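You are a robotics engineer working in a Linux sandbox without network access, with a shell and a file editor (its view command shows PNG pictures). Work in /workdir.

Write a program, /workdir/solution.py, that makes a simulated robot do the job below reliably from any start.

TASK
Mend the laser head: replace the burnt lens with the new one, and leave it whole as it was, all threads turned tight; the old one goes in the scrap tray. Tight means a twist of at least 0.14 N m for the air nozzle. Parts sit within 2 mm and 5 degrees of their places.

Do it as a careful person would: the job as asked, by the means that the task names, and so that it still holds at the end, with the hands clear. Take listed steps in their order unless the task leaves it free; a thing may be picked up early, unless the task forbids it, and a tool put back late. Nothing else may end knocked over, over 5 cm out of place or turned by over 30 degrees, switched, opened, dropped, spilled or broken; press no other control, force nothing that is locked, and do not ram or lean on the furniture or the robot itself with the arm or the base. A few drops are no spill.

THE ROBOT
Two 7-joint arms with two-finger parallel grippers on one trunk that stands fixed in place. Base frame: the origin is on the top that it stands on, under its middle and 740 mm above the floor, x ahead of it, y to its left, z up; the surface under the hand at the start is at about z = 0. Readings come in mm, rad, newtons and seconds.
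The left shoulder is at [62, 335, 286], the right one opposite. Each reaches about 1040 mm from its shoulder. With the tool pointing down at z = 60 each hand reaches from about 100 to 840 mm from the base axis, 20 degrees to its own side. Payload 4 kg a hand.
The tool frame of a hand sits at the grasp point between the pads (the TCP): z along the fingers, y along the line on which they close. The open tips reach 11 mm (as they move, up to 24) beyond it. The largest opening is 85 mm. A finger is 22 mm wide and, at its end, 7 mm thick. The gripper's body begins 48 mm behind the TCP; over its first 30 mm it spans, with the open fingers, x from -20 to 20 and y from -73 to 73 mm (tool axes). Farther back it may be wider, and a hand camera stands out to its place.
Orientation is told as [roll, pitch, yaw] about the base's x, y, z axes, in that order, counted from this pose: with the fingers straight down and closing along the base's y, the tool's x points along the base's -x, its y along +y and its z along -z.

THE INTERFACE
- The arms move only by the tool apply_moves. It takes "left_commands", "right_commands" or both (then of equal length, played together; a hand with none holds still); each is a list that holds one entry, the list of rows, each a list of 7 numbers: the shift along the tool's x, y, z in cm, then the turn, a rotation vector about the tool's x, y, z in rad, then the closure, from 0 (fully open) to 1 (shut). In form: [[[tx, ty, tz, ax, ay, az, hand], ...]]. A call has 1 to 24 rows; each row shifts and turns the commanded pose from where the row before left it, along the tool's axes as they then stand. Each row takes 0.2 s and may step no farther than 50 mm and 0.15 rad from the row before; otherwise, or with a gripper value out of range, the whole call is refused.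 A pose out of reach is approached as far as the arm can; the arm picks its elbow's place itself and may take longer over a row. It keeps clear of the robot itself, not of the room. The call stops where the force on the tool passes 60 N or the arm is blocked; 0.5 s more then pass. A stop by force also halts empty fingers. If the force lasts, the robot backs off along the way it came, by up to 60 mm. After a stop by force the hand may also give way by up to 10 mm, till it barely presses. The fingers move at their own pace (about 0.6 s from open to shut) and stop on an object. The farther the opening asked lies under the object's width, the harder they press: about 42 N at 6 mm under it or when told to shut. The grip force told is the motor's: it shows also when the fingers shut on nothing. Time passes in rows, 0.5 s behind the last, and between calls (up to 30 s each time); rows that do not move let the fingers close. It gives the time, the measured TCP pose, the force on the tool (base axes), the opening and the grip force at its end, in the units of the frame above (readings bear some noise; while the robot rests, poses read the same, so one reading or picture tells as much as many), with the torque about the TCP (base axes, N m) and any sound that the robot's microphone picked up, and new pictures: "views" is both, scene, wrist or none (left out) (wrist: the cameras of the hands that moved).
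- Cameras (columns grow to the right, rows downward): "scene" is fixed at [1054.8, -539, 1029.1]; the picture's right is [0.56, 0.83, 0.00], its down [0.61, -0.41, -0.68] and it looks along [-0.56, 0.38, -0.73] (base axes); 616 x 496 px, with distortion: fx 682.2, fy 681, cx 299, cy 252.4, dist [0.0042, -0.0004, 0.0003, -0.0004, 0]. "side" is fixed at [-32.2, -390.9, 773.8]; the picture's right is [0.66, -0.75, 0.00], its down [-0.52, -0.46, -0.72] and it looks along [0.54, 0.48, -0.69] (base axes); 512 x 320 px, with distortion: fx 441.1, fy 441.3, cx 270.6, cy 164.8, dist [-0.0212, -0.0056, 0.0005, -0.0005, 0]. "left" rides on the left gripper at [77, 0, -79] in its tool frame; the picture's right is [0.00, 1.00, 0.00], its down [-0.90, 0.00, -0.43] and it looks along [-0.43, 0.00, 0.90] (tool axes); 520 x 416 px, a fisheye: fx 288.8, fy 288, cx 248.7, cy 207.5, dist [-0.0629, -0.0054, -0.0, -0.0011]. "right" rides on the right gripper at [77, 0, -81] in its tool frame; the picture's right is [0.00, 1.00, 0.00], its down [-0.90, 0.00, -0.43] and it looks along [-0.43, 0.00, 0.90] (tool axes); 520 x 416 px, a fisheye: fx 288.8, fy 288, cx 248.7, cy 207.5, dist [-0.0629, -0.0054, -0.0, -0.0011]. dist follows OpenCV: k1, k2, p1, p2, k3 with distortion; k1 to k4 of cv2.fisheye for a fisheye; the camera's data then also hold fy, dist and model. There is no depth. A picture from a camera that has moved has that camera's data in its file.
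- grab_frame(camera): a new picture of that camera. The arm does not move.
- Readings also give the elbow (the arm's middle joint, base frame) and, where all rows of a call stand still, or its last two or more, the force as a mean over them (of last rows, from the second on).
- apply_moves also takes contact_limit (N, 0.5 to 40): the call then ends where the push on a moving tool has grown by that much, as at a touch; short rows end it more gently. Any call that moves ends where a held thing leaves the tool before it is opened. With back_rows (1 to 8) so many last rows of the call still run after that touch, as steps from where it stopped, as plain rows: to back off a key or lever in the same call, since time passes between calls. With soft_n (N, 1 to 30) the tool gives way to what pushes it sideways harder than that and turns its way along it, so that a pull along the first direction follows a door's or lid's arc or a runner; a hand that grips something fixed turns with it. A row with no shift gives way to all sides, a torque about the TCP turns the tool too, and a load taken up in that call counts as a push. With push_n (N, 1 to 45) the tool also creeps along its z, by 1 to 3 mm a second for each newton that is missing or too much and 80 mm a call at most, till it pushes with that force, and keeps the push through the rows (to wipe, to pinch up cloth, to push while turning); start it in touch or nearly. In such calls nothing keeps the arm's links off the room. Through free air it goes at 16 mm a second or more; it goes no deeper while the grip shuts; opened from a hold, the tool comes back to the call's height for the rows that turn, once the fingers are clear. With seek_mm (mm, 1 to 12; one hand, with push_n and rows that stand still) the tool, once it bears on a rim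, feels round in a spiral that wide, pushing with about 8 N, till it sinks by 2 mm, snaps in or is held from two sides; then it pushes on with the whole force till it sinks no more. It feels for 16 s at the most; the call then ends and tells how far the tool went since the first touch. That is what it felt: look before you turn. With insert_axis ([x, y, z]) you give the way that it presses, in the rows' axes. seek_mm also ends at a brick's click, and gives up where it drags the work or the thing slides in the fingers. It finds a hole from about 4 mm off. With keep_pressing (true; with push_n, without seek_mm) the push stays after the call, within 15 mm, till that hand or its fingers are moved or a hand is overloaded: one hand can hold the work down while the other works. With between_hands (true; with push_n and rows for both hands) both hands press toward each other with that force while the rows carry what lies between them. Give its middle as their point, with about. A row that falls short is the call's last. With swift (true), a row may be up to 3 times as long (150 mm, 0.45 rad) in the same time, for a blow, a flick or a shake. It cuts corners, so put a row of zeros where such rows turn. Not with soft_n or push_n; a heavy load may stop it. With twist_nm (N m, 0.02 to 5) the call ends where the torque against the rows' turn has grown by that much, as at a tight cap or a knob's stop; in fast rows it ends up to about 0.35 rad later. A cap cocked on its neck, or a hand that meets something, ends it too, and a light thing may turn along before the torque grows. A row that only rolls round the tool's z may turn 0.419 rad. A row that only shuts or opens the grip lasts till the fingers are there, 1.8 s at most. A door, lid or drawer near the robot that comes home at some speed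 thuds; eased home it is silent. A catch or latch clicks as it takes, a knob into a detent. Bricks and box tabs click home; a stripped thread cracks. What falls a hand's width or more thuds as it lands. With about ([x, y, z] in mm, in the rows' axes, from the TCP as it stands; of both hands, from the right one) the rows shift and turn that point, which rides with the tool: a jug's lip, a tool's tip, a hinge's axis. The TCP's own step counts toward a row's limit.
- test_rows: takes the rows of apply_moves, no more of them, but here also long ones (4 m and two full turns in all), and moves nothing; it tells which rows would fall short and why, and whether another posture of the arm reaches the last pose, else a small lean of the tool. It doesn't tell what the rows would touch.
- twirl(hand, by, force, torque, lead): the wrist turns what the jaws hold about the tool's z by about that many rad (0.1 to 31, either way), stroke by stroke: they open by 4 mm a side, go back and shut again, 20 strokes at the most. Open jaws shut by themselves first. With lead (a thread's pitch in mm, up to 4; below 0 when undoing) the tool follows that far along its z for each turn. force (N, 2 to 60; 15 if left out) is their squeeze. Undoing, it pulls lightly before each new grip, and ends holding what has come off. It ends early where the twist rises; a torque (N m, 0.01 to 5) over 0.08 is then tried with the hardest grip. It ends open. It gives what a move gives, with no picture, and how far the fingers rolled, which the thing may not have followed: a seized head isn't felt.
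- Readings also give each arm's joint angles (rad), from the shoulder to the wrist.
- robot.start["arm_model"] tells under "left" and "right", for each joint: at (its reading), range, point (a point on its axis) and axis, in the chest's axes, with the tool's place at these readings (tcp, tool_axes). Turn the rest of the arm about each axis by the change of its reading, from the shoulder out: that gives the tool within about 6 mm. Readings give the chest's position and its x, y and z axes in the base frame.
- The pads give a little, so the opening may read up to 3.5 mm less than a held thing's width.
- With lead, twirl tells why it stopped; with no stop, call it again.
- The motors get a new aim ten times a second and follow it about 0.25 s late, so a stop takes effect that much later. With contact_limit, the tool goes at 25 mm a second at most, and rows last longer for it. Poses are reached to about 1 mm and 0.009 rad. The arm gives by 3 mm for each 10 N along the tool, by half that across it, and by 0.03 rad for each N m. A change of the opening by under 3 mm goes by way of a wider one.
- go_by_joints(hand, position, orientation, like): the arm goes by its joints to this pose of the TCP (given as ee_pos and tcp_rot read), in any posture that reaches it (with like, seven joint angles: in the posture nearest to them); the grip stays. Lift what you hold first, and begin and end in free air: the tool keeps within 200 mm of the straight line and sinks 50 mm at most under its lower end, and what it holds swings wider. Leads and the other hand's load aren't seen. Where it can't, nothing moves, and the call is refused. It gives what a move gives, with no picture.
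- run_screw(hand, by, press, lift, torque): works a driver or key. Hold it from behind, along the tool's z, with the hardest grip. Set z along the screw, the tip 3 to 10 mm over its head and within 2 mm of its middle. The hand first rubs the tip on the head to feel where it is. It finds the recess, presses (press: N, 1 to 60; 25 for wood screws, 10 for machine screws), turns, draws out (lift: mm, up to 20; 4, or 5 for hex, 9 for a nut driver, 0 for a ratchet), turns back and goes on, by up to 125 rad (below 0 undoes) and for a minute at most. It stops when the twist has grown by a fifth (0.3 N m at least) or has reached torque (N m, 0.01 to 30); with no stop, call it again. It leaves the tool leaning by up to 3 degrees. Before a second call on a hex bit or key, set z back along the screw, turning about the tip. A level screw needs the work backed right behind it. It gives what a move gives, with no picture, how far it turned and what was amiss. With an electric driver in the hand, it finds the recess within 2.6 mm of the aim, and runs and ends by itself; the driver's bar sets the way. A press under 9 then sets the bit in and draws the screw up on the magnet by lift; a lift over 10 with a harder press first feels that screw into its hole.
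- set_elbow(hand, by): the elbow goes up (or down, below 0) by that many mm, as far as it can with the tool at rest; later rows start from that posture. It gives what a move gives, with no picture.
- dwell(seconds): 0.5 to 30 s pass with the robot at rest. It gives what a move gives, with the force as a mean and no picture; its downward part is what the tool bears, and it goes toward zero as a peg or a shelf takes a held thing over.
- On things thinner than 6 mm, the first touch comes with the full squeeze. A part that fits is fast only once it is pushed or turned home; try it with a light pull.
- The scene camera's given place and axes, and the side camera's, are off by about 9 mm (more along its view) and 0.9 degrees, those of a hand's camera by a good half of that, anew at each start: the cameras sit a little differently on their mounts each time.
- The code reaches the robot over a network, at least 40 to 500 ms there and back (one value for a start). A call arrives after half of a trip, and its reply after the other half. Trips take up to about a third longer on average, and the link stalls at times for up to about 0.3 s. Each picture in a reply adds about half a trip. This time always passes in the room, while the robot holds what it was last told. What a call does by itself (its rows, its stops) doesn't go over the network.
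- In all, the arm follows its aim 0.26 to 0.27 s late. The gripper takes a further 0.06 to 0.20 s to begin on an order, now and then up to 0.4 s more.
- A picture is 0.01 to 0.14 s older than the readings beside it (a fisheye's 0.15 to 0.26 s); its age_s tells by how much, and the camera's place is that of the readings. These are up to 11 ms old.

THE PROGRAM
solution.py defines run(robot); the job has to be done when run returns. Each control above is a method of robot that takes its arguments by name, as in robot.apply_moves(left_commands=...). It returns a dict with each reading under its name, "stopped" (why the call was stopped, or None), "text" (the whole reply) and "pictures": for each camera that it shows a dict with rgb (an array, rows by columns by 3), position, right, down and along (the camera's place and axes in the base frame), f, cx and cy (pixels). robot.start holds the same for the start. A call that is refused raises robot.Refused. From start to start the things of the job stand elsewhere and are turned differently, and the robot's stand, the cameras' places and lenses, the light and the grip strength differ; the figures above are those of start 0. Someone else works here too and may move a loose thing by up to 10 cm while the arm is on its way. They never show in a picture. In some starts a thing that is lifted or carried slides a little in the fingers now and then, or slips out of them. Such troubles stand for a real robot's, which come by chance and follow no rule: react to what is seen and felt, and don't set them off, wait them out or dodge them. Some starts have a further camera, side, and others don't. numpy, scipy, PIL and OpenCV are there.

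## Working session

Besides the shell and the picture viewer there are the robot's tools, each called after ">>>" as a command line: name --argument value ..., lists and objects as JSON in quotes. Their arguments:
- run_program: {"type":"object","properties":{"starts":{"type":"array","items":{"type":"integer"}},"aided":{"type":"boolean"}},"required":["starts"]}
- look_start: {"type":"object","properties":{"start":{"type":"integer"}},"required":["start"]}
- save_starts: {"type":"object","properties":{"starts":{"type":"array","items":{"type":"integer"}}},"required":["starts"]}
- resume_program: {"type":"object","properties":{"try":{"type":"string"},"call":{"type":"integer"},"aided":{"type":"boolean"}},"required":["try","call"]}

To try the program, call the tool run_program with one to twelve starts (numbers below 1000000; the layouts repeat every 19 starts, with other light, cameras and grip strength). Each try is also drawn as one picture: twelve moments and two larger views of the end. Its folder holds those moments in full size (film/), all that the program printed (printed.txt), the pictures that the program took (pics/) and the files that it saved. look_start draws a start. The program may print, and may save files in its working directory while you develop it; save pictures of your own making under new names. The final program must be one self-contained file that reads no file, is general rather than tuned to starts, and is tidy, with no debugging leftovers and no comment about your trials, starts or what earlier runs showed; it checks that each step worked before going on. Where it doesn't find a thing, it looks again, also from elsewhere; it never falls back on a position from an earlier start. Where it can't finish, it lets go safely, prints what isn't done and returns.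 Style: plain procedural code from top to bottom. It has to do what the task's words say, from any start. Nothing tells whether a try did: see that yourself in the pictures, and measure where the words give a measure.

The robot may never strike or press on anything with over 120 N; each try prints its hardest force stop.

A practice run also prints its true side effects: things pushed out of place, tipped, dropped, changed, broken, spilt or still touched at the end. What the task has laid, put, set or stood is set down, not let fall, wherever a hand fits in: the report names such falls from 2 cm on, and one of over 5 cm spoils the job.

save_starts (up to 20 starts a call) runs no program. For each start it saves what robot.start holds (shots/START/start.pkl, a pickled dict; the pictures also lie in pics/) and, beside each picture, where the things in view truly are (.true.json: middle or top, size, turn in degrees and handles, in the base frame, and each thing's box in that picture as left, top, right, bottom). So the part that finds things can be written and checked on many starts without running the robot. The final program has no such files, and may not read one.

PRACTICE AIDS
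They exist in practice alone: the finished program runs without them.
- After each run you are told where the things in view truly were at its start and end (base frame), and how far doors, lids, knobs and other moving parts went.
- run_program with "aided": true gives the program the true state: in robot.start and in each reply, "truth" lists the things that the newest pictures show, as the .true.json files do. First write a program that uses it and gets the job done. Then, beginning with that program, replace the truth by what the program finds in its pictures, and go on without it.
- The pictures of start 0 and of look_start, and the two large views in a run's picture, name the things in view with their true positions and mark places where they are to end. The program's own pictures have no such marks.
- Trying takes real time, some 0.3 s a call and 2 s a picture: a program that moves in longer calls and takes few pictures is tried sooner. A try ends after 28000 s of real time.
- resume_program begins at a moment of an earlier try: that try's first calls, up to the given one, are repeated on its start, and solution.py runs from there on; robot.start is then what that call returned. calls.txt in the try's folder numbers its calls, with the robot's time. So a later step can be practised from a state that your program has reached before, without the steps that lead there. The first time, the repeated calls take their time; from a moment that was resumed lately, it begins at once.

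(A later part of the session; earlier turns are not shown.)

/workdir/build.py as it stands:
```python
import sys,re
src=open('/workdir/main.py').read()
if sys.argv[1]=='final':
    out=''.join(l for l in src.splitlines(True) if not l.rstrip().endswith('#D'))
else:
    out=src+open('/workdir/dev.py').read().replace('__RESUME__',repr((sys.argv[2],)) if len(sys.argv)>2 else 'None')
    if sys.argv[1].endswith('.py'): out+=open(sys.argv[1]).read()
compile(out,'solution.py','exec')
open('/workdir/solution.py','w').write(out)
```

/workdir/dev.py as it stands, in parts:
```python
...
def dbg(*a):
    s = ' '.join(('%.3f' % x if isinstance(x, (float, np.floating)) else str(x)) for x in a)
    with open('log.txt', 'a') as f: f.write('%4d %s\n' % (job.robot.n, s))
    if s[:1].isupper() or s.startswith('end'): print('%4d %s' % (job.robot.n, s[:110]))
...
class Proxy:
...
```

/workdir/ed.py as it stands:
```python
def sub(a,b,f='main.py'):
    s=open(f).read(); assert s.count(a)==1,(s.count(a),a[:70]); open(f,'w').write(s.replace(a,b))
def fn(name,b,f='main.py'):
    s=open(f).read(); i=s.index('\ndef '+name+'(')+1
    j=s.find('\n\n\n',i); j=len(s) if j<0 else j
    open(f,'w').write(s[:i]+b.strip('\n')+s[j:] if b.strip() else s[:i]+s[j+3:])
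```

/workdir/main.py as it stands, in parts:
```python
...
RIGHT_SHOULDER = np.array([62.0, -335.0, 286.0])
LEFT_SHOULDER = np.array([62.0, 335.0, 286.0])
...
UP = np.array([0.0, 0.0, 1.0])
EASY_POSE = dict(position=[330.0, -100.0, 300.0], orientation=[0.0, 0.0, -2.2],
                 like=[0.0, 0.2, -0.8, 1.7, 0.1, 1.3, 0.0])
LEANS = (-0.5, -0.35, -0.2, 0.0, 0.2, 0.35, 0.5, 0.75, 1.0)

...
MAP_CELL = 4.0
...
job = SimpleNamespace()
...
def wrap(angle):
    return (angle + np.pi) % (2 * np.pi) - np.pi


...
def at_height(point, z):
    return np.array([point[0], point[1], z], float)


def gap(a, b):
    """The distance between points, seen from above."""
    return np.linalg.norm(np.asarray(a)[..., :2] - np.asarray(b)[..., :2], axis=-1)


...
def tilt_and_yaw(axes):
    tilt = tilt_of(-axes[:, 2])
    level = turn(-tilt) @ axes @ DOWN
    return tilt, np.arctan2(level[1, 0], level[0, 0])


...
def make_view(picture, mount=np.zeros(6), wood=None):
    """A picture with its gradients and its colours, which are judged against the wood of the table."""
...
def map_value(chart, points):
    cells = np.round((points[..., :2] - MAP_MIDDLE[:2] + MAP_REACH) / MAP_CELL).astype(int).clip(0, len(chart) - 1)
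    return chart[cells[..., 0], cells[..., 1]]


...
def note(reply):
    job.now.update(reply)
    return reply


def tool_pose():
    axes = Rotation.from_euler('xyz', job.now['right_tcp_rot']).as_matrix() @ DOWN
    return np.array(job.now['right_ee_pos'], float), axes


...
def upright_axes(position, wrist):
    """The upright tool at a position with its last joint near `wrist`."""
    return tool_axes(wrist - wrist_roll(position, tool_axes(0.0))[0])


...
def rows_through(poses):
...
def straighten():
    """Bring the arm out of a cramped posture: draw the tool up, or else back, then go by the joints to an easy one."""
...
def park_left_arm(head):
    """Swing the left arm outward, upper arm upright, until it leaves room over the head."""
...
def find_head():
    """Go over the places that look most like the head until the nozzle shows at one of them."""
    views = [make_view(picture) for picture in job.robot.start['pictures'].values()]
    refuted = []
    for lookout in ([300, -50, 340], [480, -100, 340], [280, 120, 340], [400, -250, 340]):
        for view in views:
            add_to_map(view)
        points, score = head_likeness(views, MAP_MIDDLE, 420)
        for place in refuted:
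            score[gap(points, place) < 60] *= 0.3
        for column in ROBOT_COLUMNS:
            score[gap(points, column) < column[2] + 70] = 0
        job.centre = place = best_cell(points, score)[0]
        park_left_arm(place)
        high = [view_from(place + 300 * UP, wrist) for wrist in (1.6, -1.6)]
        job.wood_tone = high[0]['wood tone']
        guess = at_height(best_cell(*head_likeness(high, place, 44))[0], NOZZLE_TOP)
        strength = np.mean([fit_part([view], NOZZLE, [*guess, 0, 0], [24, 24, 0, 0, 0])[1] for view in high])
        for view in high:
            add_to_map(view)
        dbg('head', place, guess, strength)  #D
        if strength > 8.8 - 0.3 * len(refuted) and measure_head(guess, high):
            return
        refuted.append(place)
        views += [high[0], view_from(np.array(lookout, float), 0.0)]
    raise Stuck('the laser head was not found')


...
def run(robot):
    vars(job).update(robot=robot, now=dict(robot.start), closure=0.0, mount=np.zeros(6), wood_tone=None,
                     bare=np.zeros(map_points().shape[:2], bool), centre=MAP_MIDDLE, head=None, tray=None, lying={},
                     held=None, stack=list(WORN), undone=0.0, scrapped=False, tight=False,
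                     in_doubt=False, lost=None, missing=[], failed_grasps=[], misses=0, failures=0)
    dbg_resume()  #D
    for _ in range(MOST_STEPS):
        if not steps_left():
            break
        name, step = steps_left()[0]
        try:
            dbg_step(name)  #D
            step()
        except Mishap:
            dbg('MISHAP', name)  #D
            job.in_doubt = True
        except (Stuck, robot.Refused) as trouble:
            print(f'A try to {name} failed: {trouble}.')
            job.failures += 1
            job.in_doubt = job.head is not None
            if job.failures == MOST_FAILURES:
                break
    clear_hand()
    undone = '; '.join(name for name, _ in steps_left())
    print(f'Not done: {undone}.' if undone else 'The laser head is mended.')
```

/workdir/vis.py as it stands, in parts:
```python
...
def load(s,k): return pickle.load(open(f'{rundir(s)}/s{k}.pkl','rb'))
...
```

View /workdir/runs/054_start120/film.png

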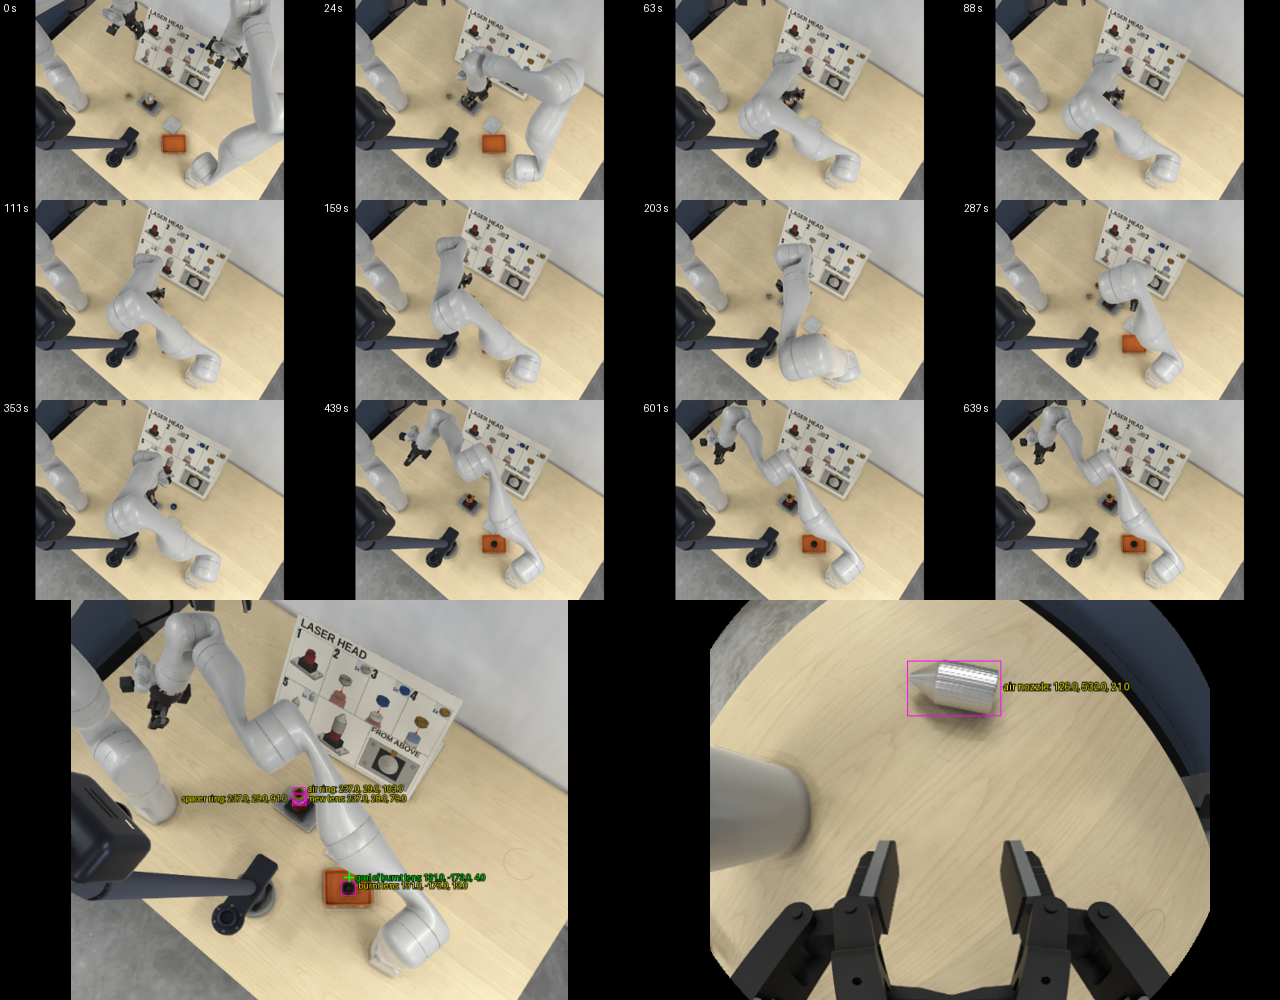

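```bash
cd /workdir && cat mont.py; ls shots | head -100 | tr '\n' ' '; ls shots/19 shots/19/pics; python - <<'EOF'
import pickle,glob,json
import numpy as np
for s in range(19,38):
    st=pickle.load(open(f'/workdir/shots/{s}/start.pkl','rb'))
    print(s, s%19, np.round(st['left_ee_pos']), np.round(st['right_ee_pos']), list(st['pictures']), np.round(st['pictures']['scene']['position']))
EOF
```

```text
import sys
from PIL import Image
def mont(fs,out='pics/a.png',cols=3,sc=1.0):
    ims=[Image.open(f).convert('RGB') for f in fs]
    ims=[i.resize((int(i.width*sc),int(i.height*sc)),Image.LANCZOS) for i in ims]
    w=max(i.width for i in ims); h=max(i.height for i in ims)
    M=Image.new('RGB',(w*cols,h*((len(ims)+cols-1)//cols)))
    for j,i in enumerate(ims): M.paste(i,(w*(j%cols),h*(j//cols)))
    M.save(out)
if __name__=='__main__':
    mont(sys.argv[3:],cols=int(sys.argv[1]),sc=float(sys.argv[2]))
0 1 10 1000 1001 1002 1003 1004 1005 1006 1007 1008 1009 1010 1011 1012 1013 1014 1015 1016 1017 1018 1019 1020 1021 1022 1023 1024 1025 1026 1027 1028 1029 1030 1031 1032 1033 1034 1035 1036 1037 1038 1039 1040 1041 1042 1043 1044 1045 1046 1047 1048 1049 1050 1051 1052 1053 1054 1055 1056 1057 1058 1059 11 12 13 14 15 16 17 18 19 2 20 21 22 23 24 25 26 27 28 29 3 30 31 32 33 34 35 36 37 4 5 6 7 8 9 shots/19:
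pics
start.pkl

shots/19/pics:
000_left.json
000_left.png
000_left.true.json
000_right.json
000_right.png
000_right.true.json
000_scene.json
000_scene.png
000_scene.true.json
000_side.json
000_side.png
000_side.true.json
19 0 [435. 150. 356.] [ 415. -199.  386.] ['scene', 'right', 'left', 'side'] [ 944. -352.  691.]
20 1 [405. 425. 331.] [375.  25. 294.] ['scene', 'right', 'left', 'side'] [-108. -413.  671.]
21 2 [380. 485. 395.] [376.  -9. 347.] ['scene', 'right', 'left', 'side'] [-177.  184. 1310.]
22 3 [408. 525. 336.] [376. -16. 330.] ['scene', 'right', 'left', 'side'] [-182. -373.  725.]
23 4 [428. 166. 370.] [ 346. -148.  407.] ['scene', 'right', 'left', 'side'] [1107. -496.  972.]
24 5 [390. 378. 359.] [376.  11. 294.] ['scene', 'right', 'left', 'side'] [-404. -536. 1007.]
25 6 [344. 154. 401.] [ 355. -125.  386.] ['scene', 'right', 'left', 'side'] [-251. -477.  747.]
26 7 [413. 472. 354.] [375.  34. 315.] ['scene', 'right', 'left', 'side'] [-161. -233.  750.]
27 8 [444. 443. 372.] [375.  26. 294.] ['scene', 'right', 'left', 'side'] [-207. -484.  636.]
28 9 [441. 318. 355.] [374. -36. 339.] ['scene', 'right', 'left', 'side'] [-203. -421.  752.]
29 10 [430. 456. 391.] [460.   2. 373.] ['scene', 'right', 'left', 'side'] [-221. -427.  646.]
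30 11 [366.  89. 413.] [ 332. -176.  392.] ['scene', 'right', 'left', 'side'] [ 1284. -1217.  1069.]
31 12 [431. 160. 334.] [ 382. -256.  382.] ['scene', 'right', 'left', 'side'] [ 1184. -1090.   390.]
32 13 [350. 137. 418.] [ 393. -240.  379.] ['scene', 'right', 'left', 'side'] [1047. -455.  805.]
33 14 [375. 450. 405.] [374.  38. 377.] ['scene', 'right', 'left', 'side'] [-191. -155.  835.]
34 15 [370.  68. 396.] [ 464. -284.  334.] ['scene', 'right', 'left', 'side'] [ 1076. -1265.  1190.]
35 16 [357. 118. 374.] [ 481. -253.  315.] ['scene', 'right', 'left', 'side'] [1092. -376.  687.]
36 17 [389. 380. 341.] [374.  37. 318.] ['scene', 'right', 'left', 'side'] [-234. -544. 1048.]
37 18 [362. 103. 357.] [ 413. -203.  368.] ['scene', 'right', 'left', 'side'] [-399. -454.  714.]
```

```bash
cd /workdir && python mont.py 5 0.62 $(for s in $(seq 19 37); do echo shots/$s/pics/000_scene.png; done) && cp pics/a.png pics/m_scene.png && python mont.py 5 0.72 $(for s in $(seq 19 37); do echo shots/$s/pics/000_left.png; done) && cp pics/a.png pics/m_left.png
```

```text
(no output)
```

View /workdir/pics/m_scene.png

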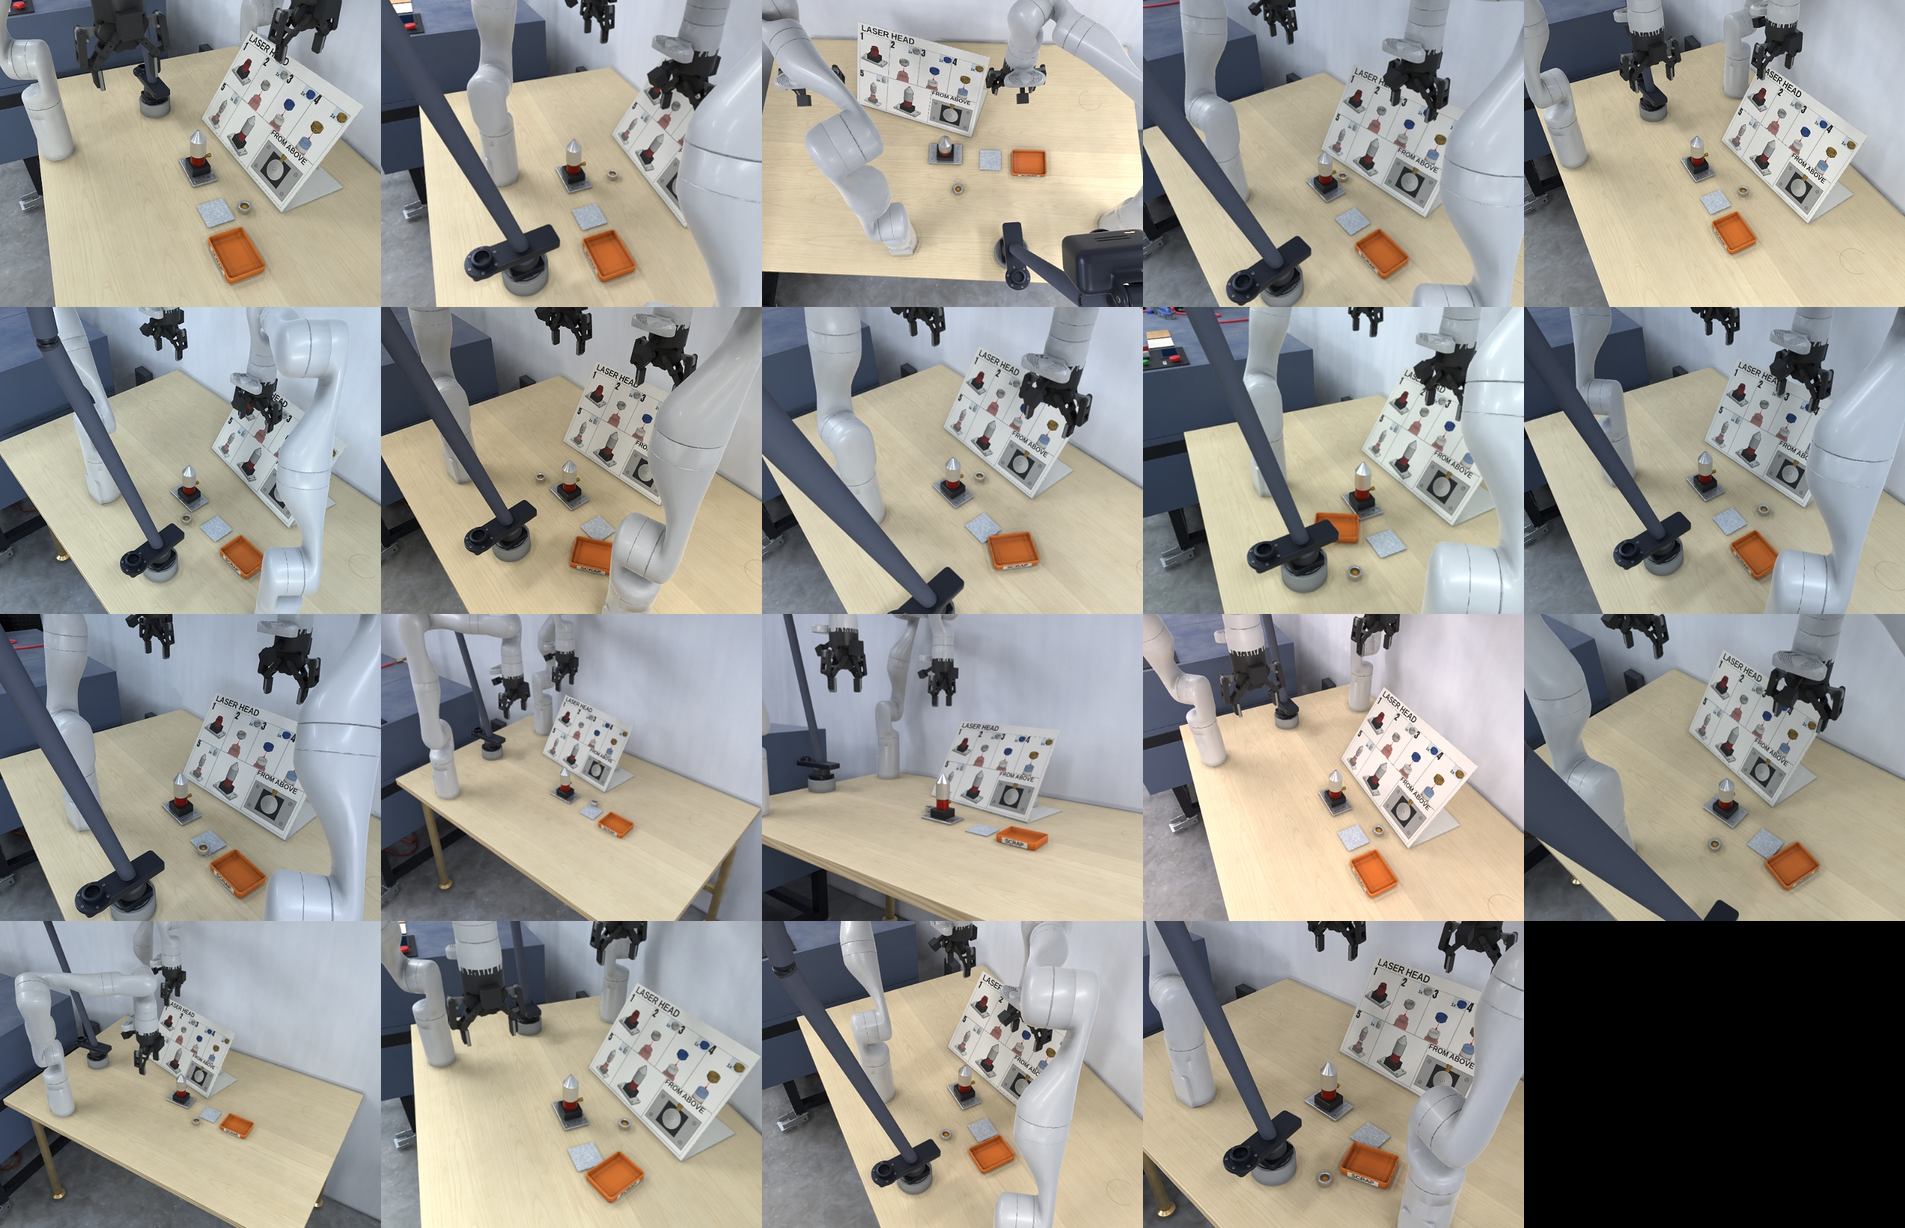

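```bash
cd /workdir && cat > e7.py <<'EOF'


def run(robot):
    print(robot.start['arm_model']['left'])
    here = np.array(robot.start['left_ee_pos']) - LEFT_SHOULDER
    bearing = float(np.clip(np.arctan2(here[1], here[0]), -0.4, 0.0))
    for radius, z, pitch, j4, j6 in ((330, 480, -1.2, 2.0, 0.0), (372, 827, -0.69, 0.45, 2.0)):
        position = at_height(LEFT_SHOULDER + radius * np.array([np.cos(bearing), np.sin(bearing), 0]), z)
        for yaw in ((0.0, 1.0) if z < 500 else (0.0,)):
            try:
                r = robot.go_by_joints(hand='left', position=position.tolist(), orientation=[0.0, pitch, bearing + yaw],
                                       **({} if z < 500 else dict(like=[-bearing, 0.0, 0.0, j4, 0.0, j6, 3.0])))
                print(r['left_ee_pos'], r['left_elbow'], r['left_joint angles'], r['stopped'])
                robot.grab_frame(camera='left')
            except robot.Refused as e:
                print('refused', e)
    robot.grab_frame(camera='scene')
EOF
python build.py e7.py
```

```text
(no output)
```

>>> run_program --starts '[0,1,12]'

```text
start 0: the program ran to its end; ended at 10 s after 6 calls; force stops 0; side effects: none; picture: runs/055_start0/film.png
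truly, at the start (base frame, mm): new lens middle [492.0, 23.0, 9.0], turned 71.0 degrees; air nozzle middle [322.0, -13.0, 102.0], turned -6.0 degrees; head scrap top [592.0, -66.0, 4.0], turned -6.0 degrees; leaflet middle [335.0, 197.0, 133.0], turned -2.0 degrees; scrap tray middle [592.0, -66.0, 11.0], turned -6.0 degrees
truly, at the end (base frame, mm): new lens middle [492.0, 23.0, 9.0], turned 71.0 degrees; air nozzle middle [322.0, -13.0, 102.0], turned -6.0 degrees; head scrap top [592.0, -66.0, 4.0], turned -6.0 degrees; scrap tray middle [592.0, -66.0, 11.0], turned -6.0 degrees; leaflet middle [335.0, 197.0, 133.0], turned -2.0 degrees
{'at': [0.30491, 0.14696, -0.38031, 1.42297, 0.05445, 1.58197, 2.46039], 'range': [[-3.05433, 3.05433], [-2.19911, 2.19911], [-3.05433, 3.05433], [0.03491, 2.53073], [-3.05433, 3.05433], [-2.04204, 2.04204], [-3.05433, 3.05433]], 'point': [[60.0, 330.0, -128.3], [61.6, 335.1, 0.0], [92.9, 332.0, 208.2], [118.3, 317.8, 416.6], [276.2, 181.6, 419.3], [358.4, 114.8, 420.5], [358.3, 114.7, 253.0]], 'axis': [[0.0, 0.0, -1.0], [0.3002, 0.9539, 0.0], [0.1396, -0.0439, 0.9892], [0.629, 0.7755, -0.0543], [0.777, -0.6294, 0.0112], [0.6295, 0.777, 0.0001], [0.0001, 0.0, -1.0]], 'slides': [False, False, False, False, False, False, False], 'tcp': [358.3, 114.7, 111.0], 'tool_axes': [[-1.0, -0.0004, -0.0001], [-0.0004, 1.0, 0.0], [0.0001, 0.0, -1.0]]}
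[392.8, 198.9, 456.6] [-55.4, 408.2, 681.5] [0.553, -0.337, -0.169, 1.915, 0.517, 1.007, 2.339] stopped (left hand): the arm was blocked (upper arm on something outside); the commanded pose is now the measured one
[366.3, 206.4, 480.1] [-138.4, 206.7, 636.0] [-0.606, -0.572, -1.265, 1.909, 0.667, 1.117, 1.611] None
refused it found no way there; nothing moved

start 1: the program ran to its end; ended at 16 s after 6 calls; force stops 0; side effects: none; picture: runs/055_start1/film.png
truly, at the start (base frame, mm): new lens middle [341.0, 183.0, 9.0], turned 138.0 degrees; air nozzle middle [237.0, 228.0, 102.0], turned -96.0 degrees; head scrap top [183.0, -42.0, 4.0], turned -96.0 degrees; leaflet middle [521.0, 139.0, 133.0], turned -97.0 degrees; scrap tray middle [183.0, -42.0, 11.0], turned -96.0 degrees
truly, at the end (base frame, mm): new lens middle [341.0, 183.0, 9.0], turned 138.0 degrees; air nozzle middle [237.0, 228.0, 102.0], turned -96.0 degrees; head scrap top [183.0, -42.0, 4.0], turned -96.0 degrees; leaflet middle [521.0, 139.0, 133.0], turned -97.0 degrees; scrap tray middle [183.0, -42.0, 11.0], turned -96.0 degrees
{'at': [0.08378, 0.14277, 0.64176, 1.6338, -0.08692, 1.39347, -2.57314], 'range': [[-3.05433, 3.05433], [-2.19911, 2.19911], [-3.05433, 3.05433], [0.03491, 2.53073], [-3.05433, 3.05433], [-2.04204, 2.04204], [-3.05433, 3.05433]], 'point': [[60.0, 330.0, -128.3], [60.5, 335.4, 0.0], [90.8, 339.2, 208.3], [124.0, 331.3, 416.0], [300.2, 436.3, 378.7], [388.2, 492.3, 360.1], [388.4, 492.1, 192.6]], 'axis': [[0.0, 0.0, -1.0], [0.0838, 0.9965, 0.0], [0.1418, -0.0119, 0.9898], [-0.5233, 0.8479, 0.0852], [0.8297, 0.5298, -0.176], [-0.5382, 0.8428, -0.0002], [0.0004, 0.0, -1.0]], 'slides': [False, False, False, False, False, False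, False], 'tcp': [388.4, 492.1, 50.6], 'tool_axes': [[-1.0, 0.0001, -0.0004], [0.0001, 1.0, 0.0], [0.0004, 0.0, -1.0]]}
[391.5, 334.7, 479.9] [-184.3, 209.6, 609.1] [-0.476, -0.707, -0.066, 2.321, -0.918, 0.525, -2.176] None
[392.0, 334.8, 480.0] [67.0, 331.6, 705.0] [0.848, 0.012, -0.08, 1.929, 1.087, 1.749, 1.093] None
refused it found no way there; nothing moved

start 12: the program ran to its end; ended at 8 s after 6 calls; force stops 0; side effects: none; picture: runs/055_start12/film.png
truly, at the start (base frame, mm): new lens middle [497.0, -17.0, 9.0], turned 127.0 degrees; air nozzle middle [572.0, -63.0, 102.0], turned -6.0 degrees; head scrap top [842.0, -116.0, 4.0], turned -6.0 degrees; leaflet middle [624.0, 182.0, 133.0], turned -16.0 degrees
truly, at the end (base frame, mm): new lens middle [497.0, -17.0, 9.0], turned 127.0 degrees; air nozzle middle [572.0, -63.0, 102.0], turned -6.0 degrees; head scrap top [842.0, -116.0, 4.0], turned -6.0 degrees
{'at': [0.31329, 0.21118, -0.45187, 1.43658, 0.0918, 1.5146, 2.37958], 'range': [[-3.05433, 3.05433], [-2.19911, 2.19911], [-3.05433, 3.05433], [0.03491, 2.53073], [-3.05433, 3.05433], [-2.04204, 2.04204], [-3.05433, 3.05433]], 'point': [[60.0, 330.0, -128.3], [61.7, 335.1, 0.0], [105.6, 327.6, 205.7], [143.2, 309.4, 412.0], [289.4, 161.1, 400.9], [365.9, 88.0, 395.0], [365.8, 87.9, 227.5]], 'axis': [[0.0, 0.0, -1.0], [0.3082, 0.9513, 0.0], [0.1995, -0.0646, 0.9778], [0.6834, 0.7242, -0.0916], [0.7226, -0.689, -0.056], [0.6901, 0.7237, 0.0], [0.0001, -0.0001, -1.0]], 'slides': [False, False, False, False, False, False, False], 'tcp': [365.8, 87.9, 85.5], 'tool_axes': [[-1.0, -0.0005, -0.0001], [-0.0005, 1.0, -0.0001], [0.0001, -0.0001, -1.0]]}
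[393.5, 156.5, 437.2] [-10.0, 385.8, 694.7] [0.635, -0.213, -0.206, 1.843, 0.532, 1.089, 2.225] stopped (left hand): the arm was blocked (upper arm on something outside); the commanded pose is now the measured one
[365.2, 206.5, 480.3] [-138.0, 203.0, 633.4] [-0.609, -0.583, -1.264, 1.913, 0.665, 1.114, 1.613] None
refused it found no way there; nothing moved
```

```bash
cd /workdir && ls runs/055_start0/pics; python mont.py 3 1.0 $(for s in 0 1 12; do ls runs/055_start$s/pics/*_left.png | tail -2; done)
```

```text
000_left.json
000_left.png
000_right.json
000_right.png
000_scene.json
000_scene.png
000_side.json
000_side.png
002_left.json
002_left.png
005_left.json
005_left.png
007_scene.json
007_scene.png
```

View /workdir/pics/a.png

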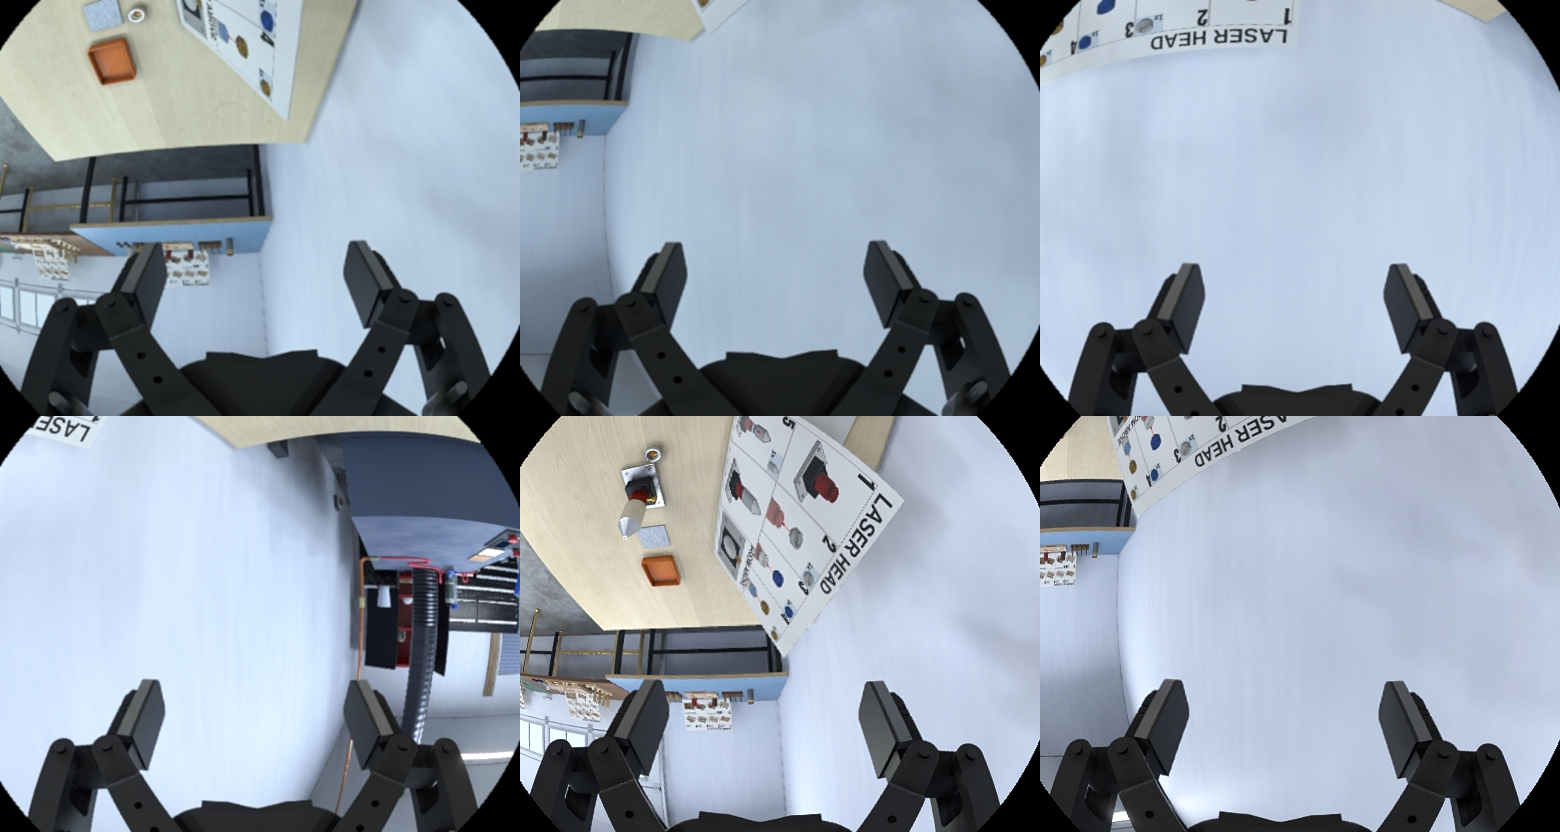

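```bash
cd /workdir && grep -v " test " runs/054_start120/trace.txt | sed -n '/^48[0-9] /,$p' | cut -c1-260 | head -14; grep " test " runs/054_start120/trace.txt | sed -n '/^55[0-9] /,$p' | head -2;  grep " test " runs/054_start120/trace.txt | sed -n '/^30[0-9] /,$p' | head -12; python - <<'EOF'
from rv import *
for d in sorted(glob.glob('runs/05[234]_*')):
    fs=sorted(glob.glob(d+'/state_*.pkl'))
    st=pickle.load(open(fs[1],'rb'))
    print(d[5:], st['head'][:2].round(), [int(m.map_value(st['to_tall'],np.array(p,float))) for p in ([200,450],[250,500],[300,450],[300,520])], [int(m.map_value(st['bare'],np.array(p,float))) for p in ([200,450],[250,500],[300,450],[300,520])])
EOF
```

```text
480 apply 6  t 555.4 p [123.3, 529.8, 109.9] r [-0.021, -0.504, 1.971] F [0.5, -0.5, -0.1] Tz 0.01 w 70.9 j7 -2.55 el 347.2  J [1.4, 1.4, 0.6, 0.0, -0.9, 1.3, -2.6]
482 apply 24  t 561.5 p [202.5, 438.0, 116.4] r [-0.243, 0.443, -1.442] F [-0.3, -0.2, 0.8] Tz 0.01 w 70.9 j7 0.78 el 455.9  J [1.3, 1.2, 0.3, 0.7, -0.8, 1.2, 0.8]
483 apply 5  t 563.2 p [216.1, 421.7, 115.3] r [0.0, 0.495, -0.871] F [0.7, 0.3, 0.7] Tz -0.01 w 70.9 j7 1.306 el 459.9  J [1.3, 1.1, 0.2, 0.7, -0.7, 1.2, 1.3]
484 dwell  {'seconds': 0.5} t 564.4 p [216.0, 421.7, 114.9] r [0.0, 0.494, -0.873] F [-0.4, 0.5, 0.4] Tz 0.01 w 70.9 j7 1.304 el 459.9  J [1.3, 1.1, 0.2, 0.7, -0.7, 1.2, 1.3]
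485 pic {}
546 apply 5  t 580.4 p [215.8, 421.7, 134.8] r [-0.002, 0.494, -0.873] F [-0.7, 0.6, -0.1] Tz 0.03 w 70.9 j7 1.278 el 466.8  J [1.3, 1.1, 0.2, 0.7, -0.7, 1.2, 1.3]
547 apply 5  t 581.3 p [215.8, 422.2, 135.4] r [0.0, 0.496, -0.871] F [0.2, 0.0, 0.4] Tz -0.04 w 70.9 j7 1.278 el 467.4  J [1.3, 1.1, 0.2, 0.7, -0.7, 1.2, 1.3]
548 apply 5  t 582.2 p [215.8, 422.2, 135.4] r [0.0, 0.494, -0.871] F [0.6, -1.0, 0.1] Tz 0.0 w 70.9 j7 1.278 el 467.4  J [1.3, 1.1, 0.2, 0.7, -0.7, 1.2, 1.3]
549 set_e  {'hand': 'right', 'by': 150} t 583.2 p [215.8, 422.2, 135.4] r [0.0, 0.496, -0.871] F [0.4, -0.1, 0.0] Tz 0.03 w 70.9 j7 1.278 el 467.4  J [1.3, 1.1, 0.2, 0.7, -0.7, 1.2, 1.3]
550 apply 1  t 584.5 p [215.8, 422.2, 135.4] r [0.0, 0.496, -0.871] F [0.4, -0.5, -0.1] Tz 0.0 w 47.7 j7 1.278 el 467.4  J [1.3, 1.1, 0.2, 0.7, -0.7, 1.2, 1.3]
551 apply 4  t 585.3 p [215.8, 422.2, 135.4] r [0.0, 0.496, -0.871] F [0.1, 0.2, 0.0] Tz -0.03 w 47.7 j7 1.278 el 467.4  J [1.3, 1.1, 0.2, 0.7, -0.7, 1.2, 1.3]
612 apply 5  t 598.6 p [215.8, 422.2, 135.4] r [0.0, 0.496, -0.871] F [-0.7, 0.9, 0.0] Tz 0.02 w 47.7 j7 1.278 el 467.4  J [1.3, 1.1, 0.2, 0.7, -0.7, 1.2, 1.3]
613 apply 5  t 599.5 p [215.8, 422.2, 135.4] r [0.0, 0.496, -0.871] F [0.9, 0.7, 0.3] Tz 0.0 w 47.7 j7 1.278 el 467.4  J [1.3, 1.1, 0.2, 0.7, -0.7, 1.2, 1.3]
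614 apply 5  t 600.4 p [215.8, 422.2, 135.4] r [0.0, 0.496, -0.871] F [0.6, -0.9, 0.1] Tz 0.03 w 47.7 j7 1.278 el 467.4  J [1.3, 1.1, 0.2, 0.7, -0.7, 1.2, 1.3]
552 test right hand would fall short: row 1, 2, 3, 4, 5, 6, 7, 8, 9, 10, 11, 12, 13, 14, 15, 16, 17, 18, 19 (row 1: the arm would meet the other arm; short by 
553 test right hand would fall short: row 1, 2, 3, 4, 5, 6, 7, 8, 9, 10, 11, 12, 13, 14, 15, 16, 17, 18, 19 (row 1: the arm would meet the other arm; short by 
302 test right hand would fall short: row 6, 7, 8, 9, 10, 11, 12, 13, 14, 15 (row 6: the arm would meet the other arm; short by 9.0 mm and 0.087 rad; another p
303 test right hand would fall short: row 7, 8, 9, 10, 11, 12, 13, 14 (row 7: the arm would meet the other arm; short by 13.0 mm and 0.157 rad; no clear postur
304 test right hand would fall short: row 6, 7, 8, 9, 10, 11, 12, 13 (row 6: the arm would meet the other arm; short by 14.0 mm and 0.157 rad; no clear posture
305 test right hand would fall short: row 6, 7, 8, 9, 10, 11, 12, 13, 14 (row 6: the arm would meet the other arm; short by 10.0 mm and 0.105 rad; no clear pos
306 test right hand would fall short: row 7, 8, 9, 10, 11, 12, 13 (row 7: the arm would meet the other arm; short by 18.0 mm and 0.209 rad; no clear posture re
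307 test right hand would fall short: row 6, 7, 8, 9, 10, 11, 12, 13, 14, 15 (row 6: the arm would meet the other arm; short by 7.0 mm and 0.07 rad; no clear p
308 test right hand would fall short: row 12, 13, 14, 15, 16, 17, 18, 19, 20, 21, 22 (row 12: the arm would meet the other arm; short by 9.0 mm and 0.105 rad; 
309 test right hand would fall short: row 11, 12, 13, 14, 15, 16, 17, 18, 19, 20, 21, 22 (row 11: the arm would meet the other arm; short by 12.0 mm and 0.122 
310 test right hand would fall short: row 6, 7, 8, 9, 10, 11, 12, 13 (row 6: joint 4 at its end (1 is at the shoulder); short by 11.0 mm and 0.105 rad; no clea
311 test right hand would fall short: row 7, 8, 9, 10, 11, 12, 13, 14 (row 7: the arm would meet the other arm; short by 14.0 mm and 0.14 rad; no clear posture
312 test right hand would fall short: row 8, 9, 10, 11, 12, 13, 14 (row 8: the arm would meet the other arm; short by 17.0 mm and 0.209 rad; no clear posture r
313 test every row is in reach
052_start100 [237. 128.] [141, 132, 184, 112] [1, 1, 1, 1]
052_start89 [472. -63.] [-56, -127, -144, -179] [0, 0, 0, 0]
052_start90 [337. 179.] [139, 132, 184, 112] [1, 1, 1, 1]
052_start91 [472. -63.] [-197, -268, -268, -316] [0, 0, 0, 0]
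052_start92 [471. -62.] [-64, -133, -152, -187] [0, 0, 0, 0]
052_start93 [287. 179.] [144, 132, 85, 112] [1, 1, 1, 1]
052_start94 [237.  29.] [134, 132, 149, 104] [1, 1, 1, 1]
052_start95 [321. -13.] [-96, -62, -80, -96] [0, 0, 0, 0]
052_start96 [237. 229.] [150, 132, 183, 112] [1, 1, 1, 1]
052_start97 [337. 178.] [149, 132, 184, 112] [1, 1, 1, 1]
052_start98 [287. 178.] [144, 132, 161, 112] [1, 1, 1, 1]
052_start99 [322. -13.] [-28, -94, -123, -148] [0, 0, 0, 0]
053_start101 [237.  29.] [134, 98, 140, 68] [1, 1, 1, 1]
053_start102 [287. 228.] [141, 132, 173, 112] [1, 1, 1, 1]
053_start103 [237. 128.] [142, 132, 133, 112] [1, 1, 1, 1]
053_start104 [237. 129.] [140, 132, 165, 112] [1, 1, 1, 1]
053_start105 [287. 178.] [141, 132, 178, 112] [1, 1, 1, 1]
053_start106 [472. -63.] [-178, -248, -248, -297] [0, 0, 0, 0]
053_start107 [571. -63.] [-24, -82, -36, -108] [0, 0, 0, 0]
053_start108 [472. -63.] [-42, -113, -121, -164] [0, 0, 0, 0]
053_start109 [337. 179.] [144, 132, 184, 112] [1, 1, 1, 1]
053_start110 [472. -63.] [-34, -39, -93, -95] [0, 0, 0, 0]
053_start111 [472. -63.] [-75, -144, -163, -198] [0, 0, 0, 0]
053_start112 [287. 179.] [147, 132, 85, 112] [1, 1, 1, 1]
054_start113 [237.  29.] [139, 132, 156, 106] [1, 1, 1, 1]
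054_start114 [322. -13.] [-147, -152, -83, -153] [0, 0, 0, 0]
054_start115 [237. 228.] [155, 132, 183, 112] [1, 1, 1, 1]
054_start116 [337. 178.] [141, 132, 184, 112] [1, 1, 1, 1]
054_start117 [287. 179.] [144, 132, 161, 112] [1, 1, 1, 1]
054_start118 [321. -13.] [-62, -74, -37, -97] [0, 0, 0, 0]
054_start119 [237. 128.] [141, 132, 184, 112] [1, 1, 1, 1]
054_start120 [237.  29.] [139, 132, 184, 112] [1, 1, 1, 1]
054_start121 [287. 228.] [141, 132, 172, 112] [1, 1, 1, 1]
054_start122 [237. 129.] [144, 132, 133, 112] [1, 1, 1, 1]
054_start123 [237. 129.] [144, 132, 165, 112] [1, 1, 1, 1]
054_start124 [287. 178.] [141, 132, 178, 112] [1, 1, 1, 1]
```

```bash
cd /workdir && grep -n "right\|RIGHT\|LEFT\|left_" main.py | grep -v "upright\|rights_itself\|right over" | cut -c1-170
```

```text
3:The right arm does the work and is guided by its hand camera; the left arm stands aside.
55:RIGHT_SHOULDER = np.array([62.0, -335.0, 286.0])
56:LEFT_SHOULDER = np.array([62.0, 335.0, 286.0])
145:    axes = np.stack([picture['right'], picture['down'], picture['along']], 1)
324:    """Upright cylinders (x, y, radius, height) for the robot, the loose parts, the head and the tray's rim."""
377:    reach = gap(points, RIGHT_SHOULDER)
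401:    axes = Rotation.from_euler('xyz', job.now['right_tcp_rot']).as_matrix() @ DOWN
402:    return np.array(job.now['right_ee_pos'], float), axes
406:    return job.now['right_wrist_force'][2]
410:    return position - TOOL_LENGTH * axes[:, 2] - RIGHT_SHOULDER
418:    joint = job.now['right_joint angles'][6]
449:    return job.held is not None and abs(job.now['right_grip_width'] - job.held.width + 1) < 3
460:        dbg('SLIPPED', job.held.name, tool_pose()[0], job.now['right_grip_width'])  #D
468:    reply = note(job.robot.apply_moves(right_commands=[rows], **options))
499:    dbg('STRAIGHTEN', job.now['right_joint angles'])  #D
504:        note(job.robot.go_by_joints(hand='right', **EASY_POSE))
506:        note(job.robot.set_elbow(hand='right', by=150))
512:    outline = np.concatenate([hand_outline(job.now['right_grip_width']), load_outline()])
541:    return 'every row is in reach' in job.robot.test_rows(right_commands=[rows_through(way)])['text']
546:    if abs(job.now['right_joint angles'][6]) > 2.75:
599:    return make_view(job.robot.grab_frame(camera='right')['pictures']['right'], job.mount, job.wood_tone)
604:    travel(*choose_pose(point, np.array([70.0, 0.0, distance]), job.now['right_grip_width'], above=0.0))
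659:    right, down = np.moveaxis((project(view, points) - [view['cx'], view['cy']]) / view['f'], -1, 0)
660:    free = (down < 0.03) | (np.abs(right) > 0.38 + 1.3 * down)
726:    reach = gap(points, RIGHT_SHOULDER)
810:    dbg('  grip', part.name, job.now['right_grip_width'], job.now['right_gripper_force'], 'hold', job.hold_top, lean, job.now['right_wrist_force'])  #D
896:    dbg('GRASP FAILED', part.name, tool_pose()[0] - position, job.now['right_grip_width'])  #D
910:            return axis_of(pose)[2] == 1 and pose[2] == part.height and job.now['right_grip_width'] < part.width + 1
971:    dbg('  pull', tool_pose()[0] - position, job.now['right_wrist_force'], job.now['stopped'])  #D
1012:            dbg('SEEK', job.held.name, tool_pose()[0] - position, job.now['right_wrist_force'])  #D
1013:        dbg('  down', tool_pose()[0] - position, job.now['right_wrist_force'])  #D
1058:    dbg('  roll', angle, turned, stopped, job.now['right_torque'][2], tool_pose()[0], job.now['right_wrist_force'], 'j7', job.now['right_joint angles'][6], job.now['
1078:        roll(np.clip(job.now['right_joint angles'][6] - wrist, -STROKE, STROKE), 0.4)
1118:        if job.now['right_torque'][2] > TIGHT_TWIST:
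1126:def park_left_arm(head):
1128:    here = np.array(job.now['left_ee_pos']) - LEFT_SHOULDER
1129:    needed = np.arcsin(np.clip((head[1] + 260 - LEFT_SHOULDER[1]) / 310, -0.3, 0.7))
1131:    position = at_height(LEFT_SHOULDER + 310 * np.array([np.cos(bearing), np.sin(bearing), 0]), 450)
1137:        shift = DOWN.T @ (position - job.now['left_ee_pos']) / 10
1138:        note(job.robot.apply_moves(left_commands=[[[*map(float, shift / 16), 0.0, 0.0, 0.0, 0.0]] * 16]))
1139:    dbg('left', job.now['left_ee_pos'], job.now['left_elbow'], job.now['stopped'])  #D
1179:        park_left_arm(place)
1314:    seated = job.now['right_torque'][2] > TIGHT_TWIST and job.undone < 2.5
```

```bash
cd /workdir && cp main.py main_v8.py && python - <<'EOF'
from ed import *
import re
s=open('main.py').read()
s=re.sub(r"job\.now\['right_([a-z_ ]+)'\]", r"reading('\1')", s)
open('main.py','w').write(s)
sub("The right arm does the work and is guided by its hand camera; the left arm stands aside.",
    "The right arm does the work and is guided by its hand camera; the left one only fetches a part that has rolled far.")
sub("""RIGHT_SHOULDER = np.array([62.0, -335.0, 286.0])
LEFT_SHOULDER = np.array([62.0, 335.0, 286.0])
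""","""SHOULDERS = dict(left=np.array([62.0, 335.0, 286.0]), right=np.array([62.0, -335.0, 286.0]))
MIRROR = dict(left=-1.0, right=1.0)
""")
sub("""EASY_POSE = dict(position=[330.0, -100.0, 300.0], orientation=[0.0, 0.0, -2.2],
                 like=[0.0, 0.2, -0.8, 1.7, 0.1, 1.3, 0.0])
""","")
sub("""    reach = gap(points, RIGHT_SHOULDER)
    lacks = [45 - ndimage.distance_transform_edt(job.bare) * MAP_CELL, 110 - job.to_tall,
             115 - gap(points, job.head), 340 - reach, reach - 640]
""","""    lacks = [45 - ndimage.distance_transform_edt(job.bare) * MAP_CELL, 110 - job.to_tall, 115 - gap(points, job.head)]
    lacks += [np.abs(gap(points, SHOULDERS[hand]) - 490) - 150 for hand in {'right', job.hand}]
""")
sub("""def tool_pose():
""","""def reading(name):
    return job.now[f'{job.hand}_{name}']


def tool_pose():
""")
sub("axes[:, 2] - RIGHT_SHOULDER","axes[:, 2] - SHOULDERS[job.hand]")
sub("""    joint = reading('joint angles')[6]
    wrist = wrap(joint + tilt_and_yaw(axes)[1] - tilt_and_yaw(axes_here)[1] - swing)
    return wrist, wrist - joint + swing
""","""    joint, sense = reading('joint angles')[6], MIRROR[job.hand]
    wrist = wrap(joint + sense * (tilt_and_yaw(axes)[1] - tilt_and_yaw(axes_here)[1] - swing))
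    return wrist, sense * (wrist - joint) + swing
""")
sub('''"""The upright tool at a position with its last joint near `wrist`."""''','''"""The right tool upright at a position, with its last joint near `wrist`."""''')
sub("note(job.robot.apply_moves(right_commands=[rows], **options))","note(job.robot.apply_moves(**{f'{job.hand}_commands': [rows]}, **options))")
sub("""        note(job.robot.go_by_joints(hand='right', **EASY_POSE))
    else:
        note(job.robot.set_elbow(hand='right', by=150))
""","""        side = MIRROR[job.hand]
        note(job.robot.go_by_joints(hand=job.hand, position=[330.0, -100.0 * side, 300.0],
                                    orientation=[0.0, 0.0, -2.2 * side], like=[0.0, 0.2, -0.8, 1.7, 0.1, 1.3, 0.0]))
    else:
        note(job.robot.set_elbow(hand=job.hand, by=150))


def park(hand):
    \"\"\"Stand an arm up high, where the other one can pass under it.\"\"\"
    offset = job.now[f'{hand}_ee_pos'] - SHOULDERS[hand]
    bearing = float(np.arctan2(offset[1], offset[0]))
    position = SHOULDERS[hand] + [374 * np.cos(bearing), 374 * np.sin(bearing), 590]
    note(job.robot.go_by_joints(hand=hand, position=position.tolist(), orientation=[0.0, 1.14, bearing + np.pi],
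                                like=[MIRROR[hand] * bearing, 0.0, 0.0, 0.3, 0.0, 1.7, 0.0]))
    dbg('park', hand, job.now[f'{hand}_ee_pos'], job.now[f'{hand}_elbow'], job.now[f'{hand}_joint angles'], job.now['stopped'])  #D
""")
sub("job.robot.test_rows(right_commands=[rows_through(way)])['text']","job.robot.test_rows(**{f'{job.hand}_commands': [rows_through(way)]})['text']")
sub("""    return make_view(job.robot.grab_frame(camera='right')['pictures']['right'], job.mount, job.wood_tone)
""","""    picture = job.robot.grab_frame(camera=job.hand)['pictures'][job.hand]
    return make_view(picture, job.mount, job.wood_tone) if job.hand == 'right' else make_view(picture)
""")
sub("    reach = gap(points, RIGHT_SHOULDER)\n    unseen","    reach = gap(points, SHOULDERS[job.hand])\n    unseen")
fn('park_left_arm','')
sub("        park_left_arm(place)\n","")
sub("""    refuted = []
""","""    refuted = []
    park('left')
""")
sub("vars(job).update(robot=robot, now=dict(robot.start), closure=0.0, mount=np.zeros(6), wood_tone=None,",
    "vars(job).update(robot=robot, now=dict(robot.start), hand='right', closure=0.0, mount=np.zeros(6), wood_tone=None,")
EOF
grep -n "^# ---.*steps" -A6 main.py; cat > e7.py <<'EOF'


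def run(robot):
    vars(job).update(robot=Proxy(robot), now=dict(robot.start), hand='right', closure=0.0, held=None)
    for hand in ('left', 'right'):
        try:
            job.hand = hand
            if hand == 'right': straighten()
            park(hand)
            print(job.now[f'{hand}_ee_pos'], job.now[f'{hand}_elbow'], job.now[f'{hand}_joint angles'], job.now['stopped'])
        except robot.Refused as e:
            print('refused', hand, e)
    straighten()
    print(tool_pose()[0], job.now['stopped'])
EOF
python build.py e7.py
```

```text
1138:# ---------------------------------------------------------------- the steps
1139-
1140-def view_from(position, wrist, shift=0.0):
1141-    """A view with the tool upright at a position, or shifted so that the camera comes nearer to being over it."""
1142-    axes = upright_axes(position, wrist)
1143-    travel(position - shift * axes[:, 0], axes)
1144-    return look()
```

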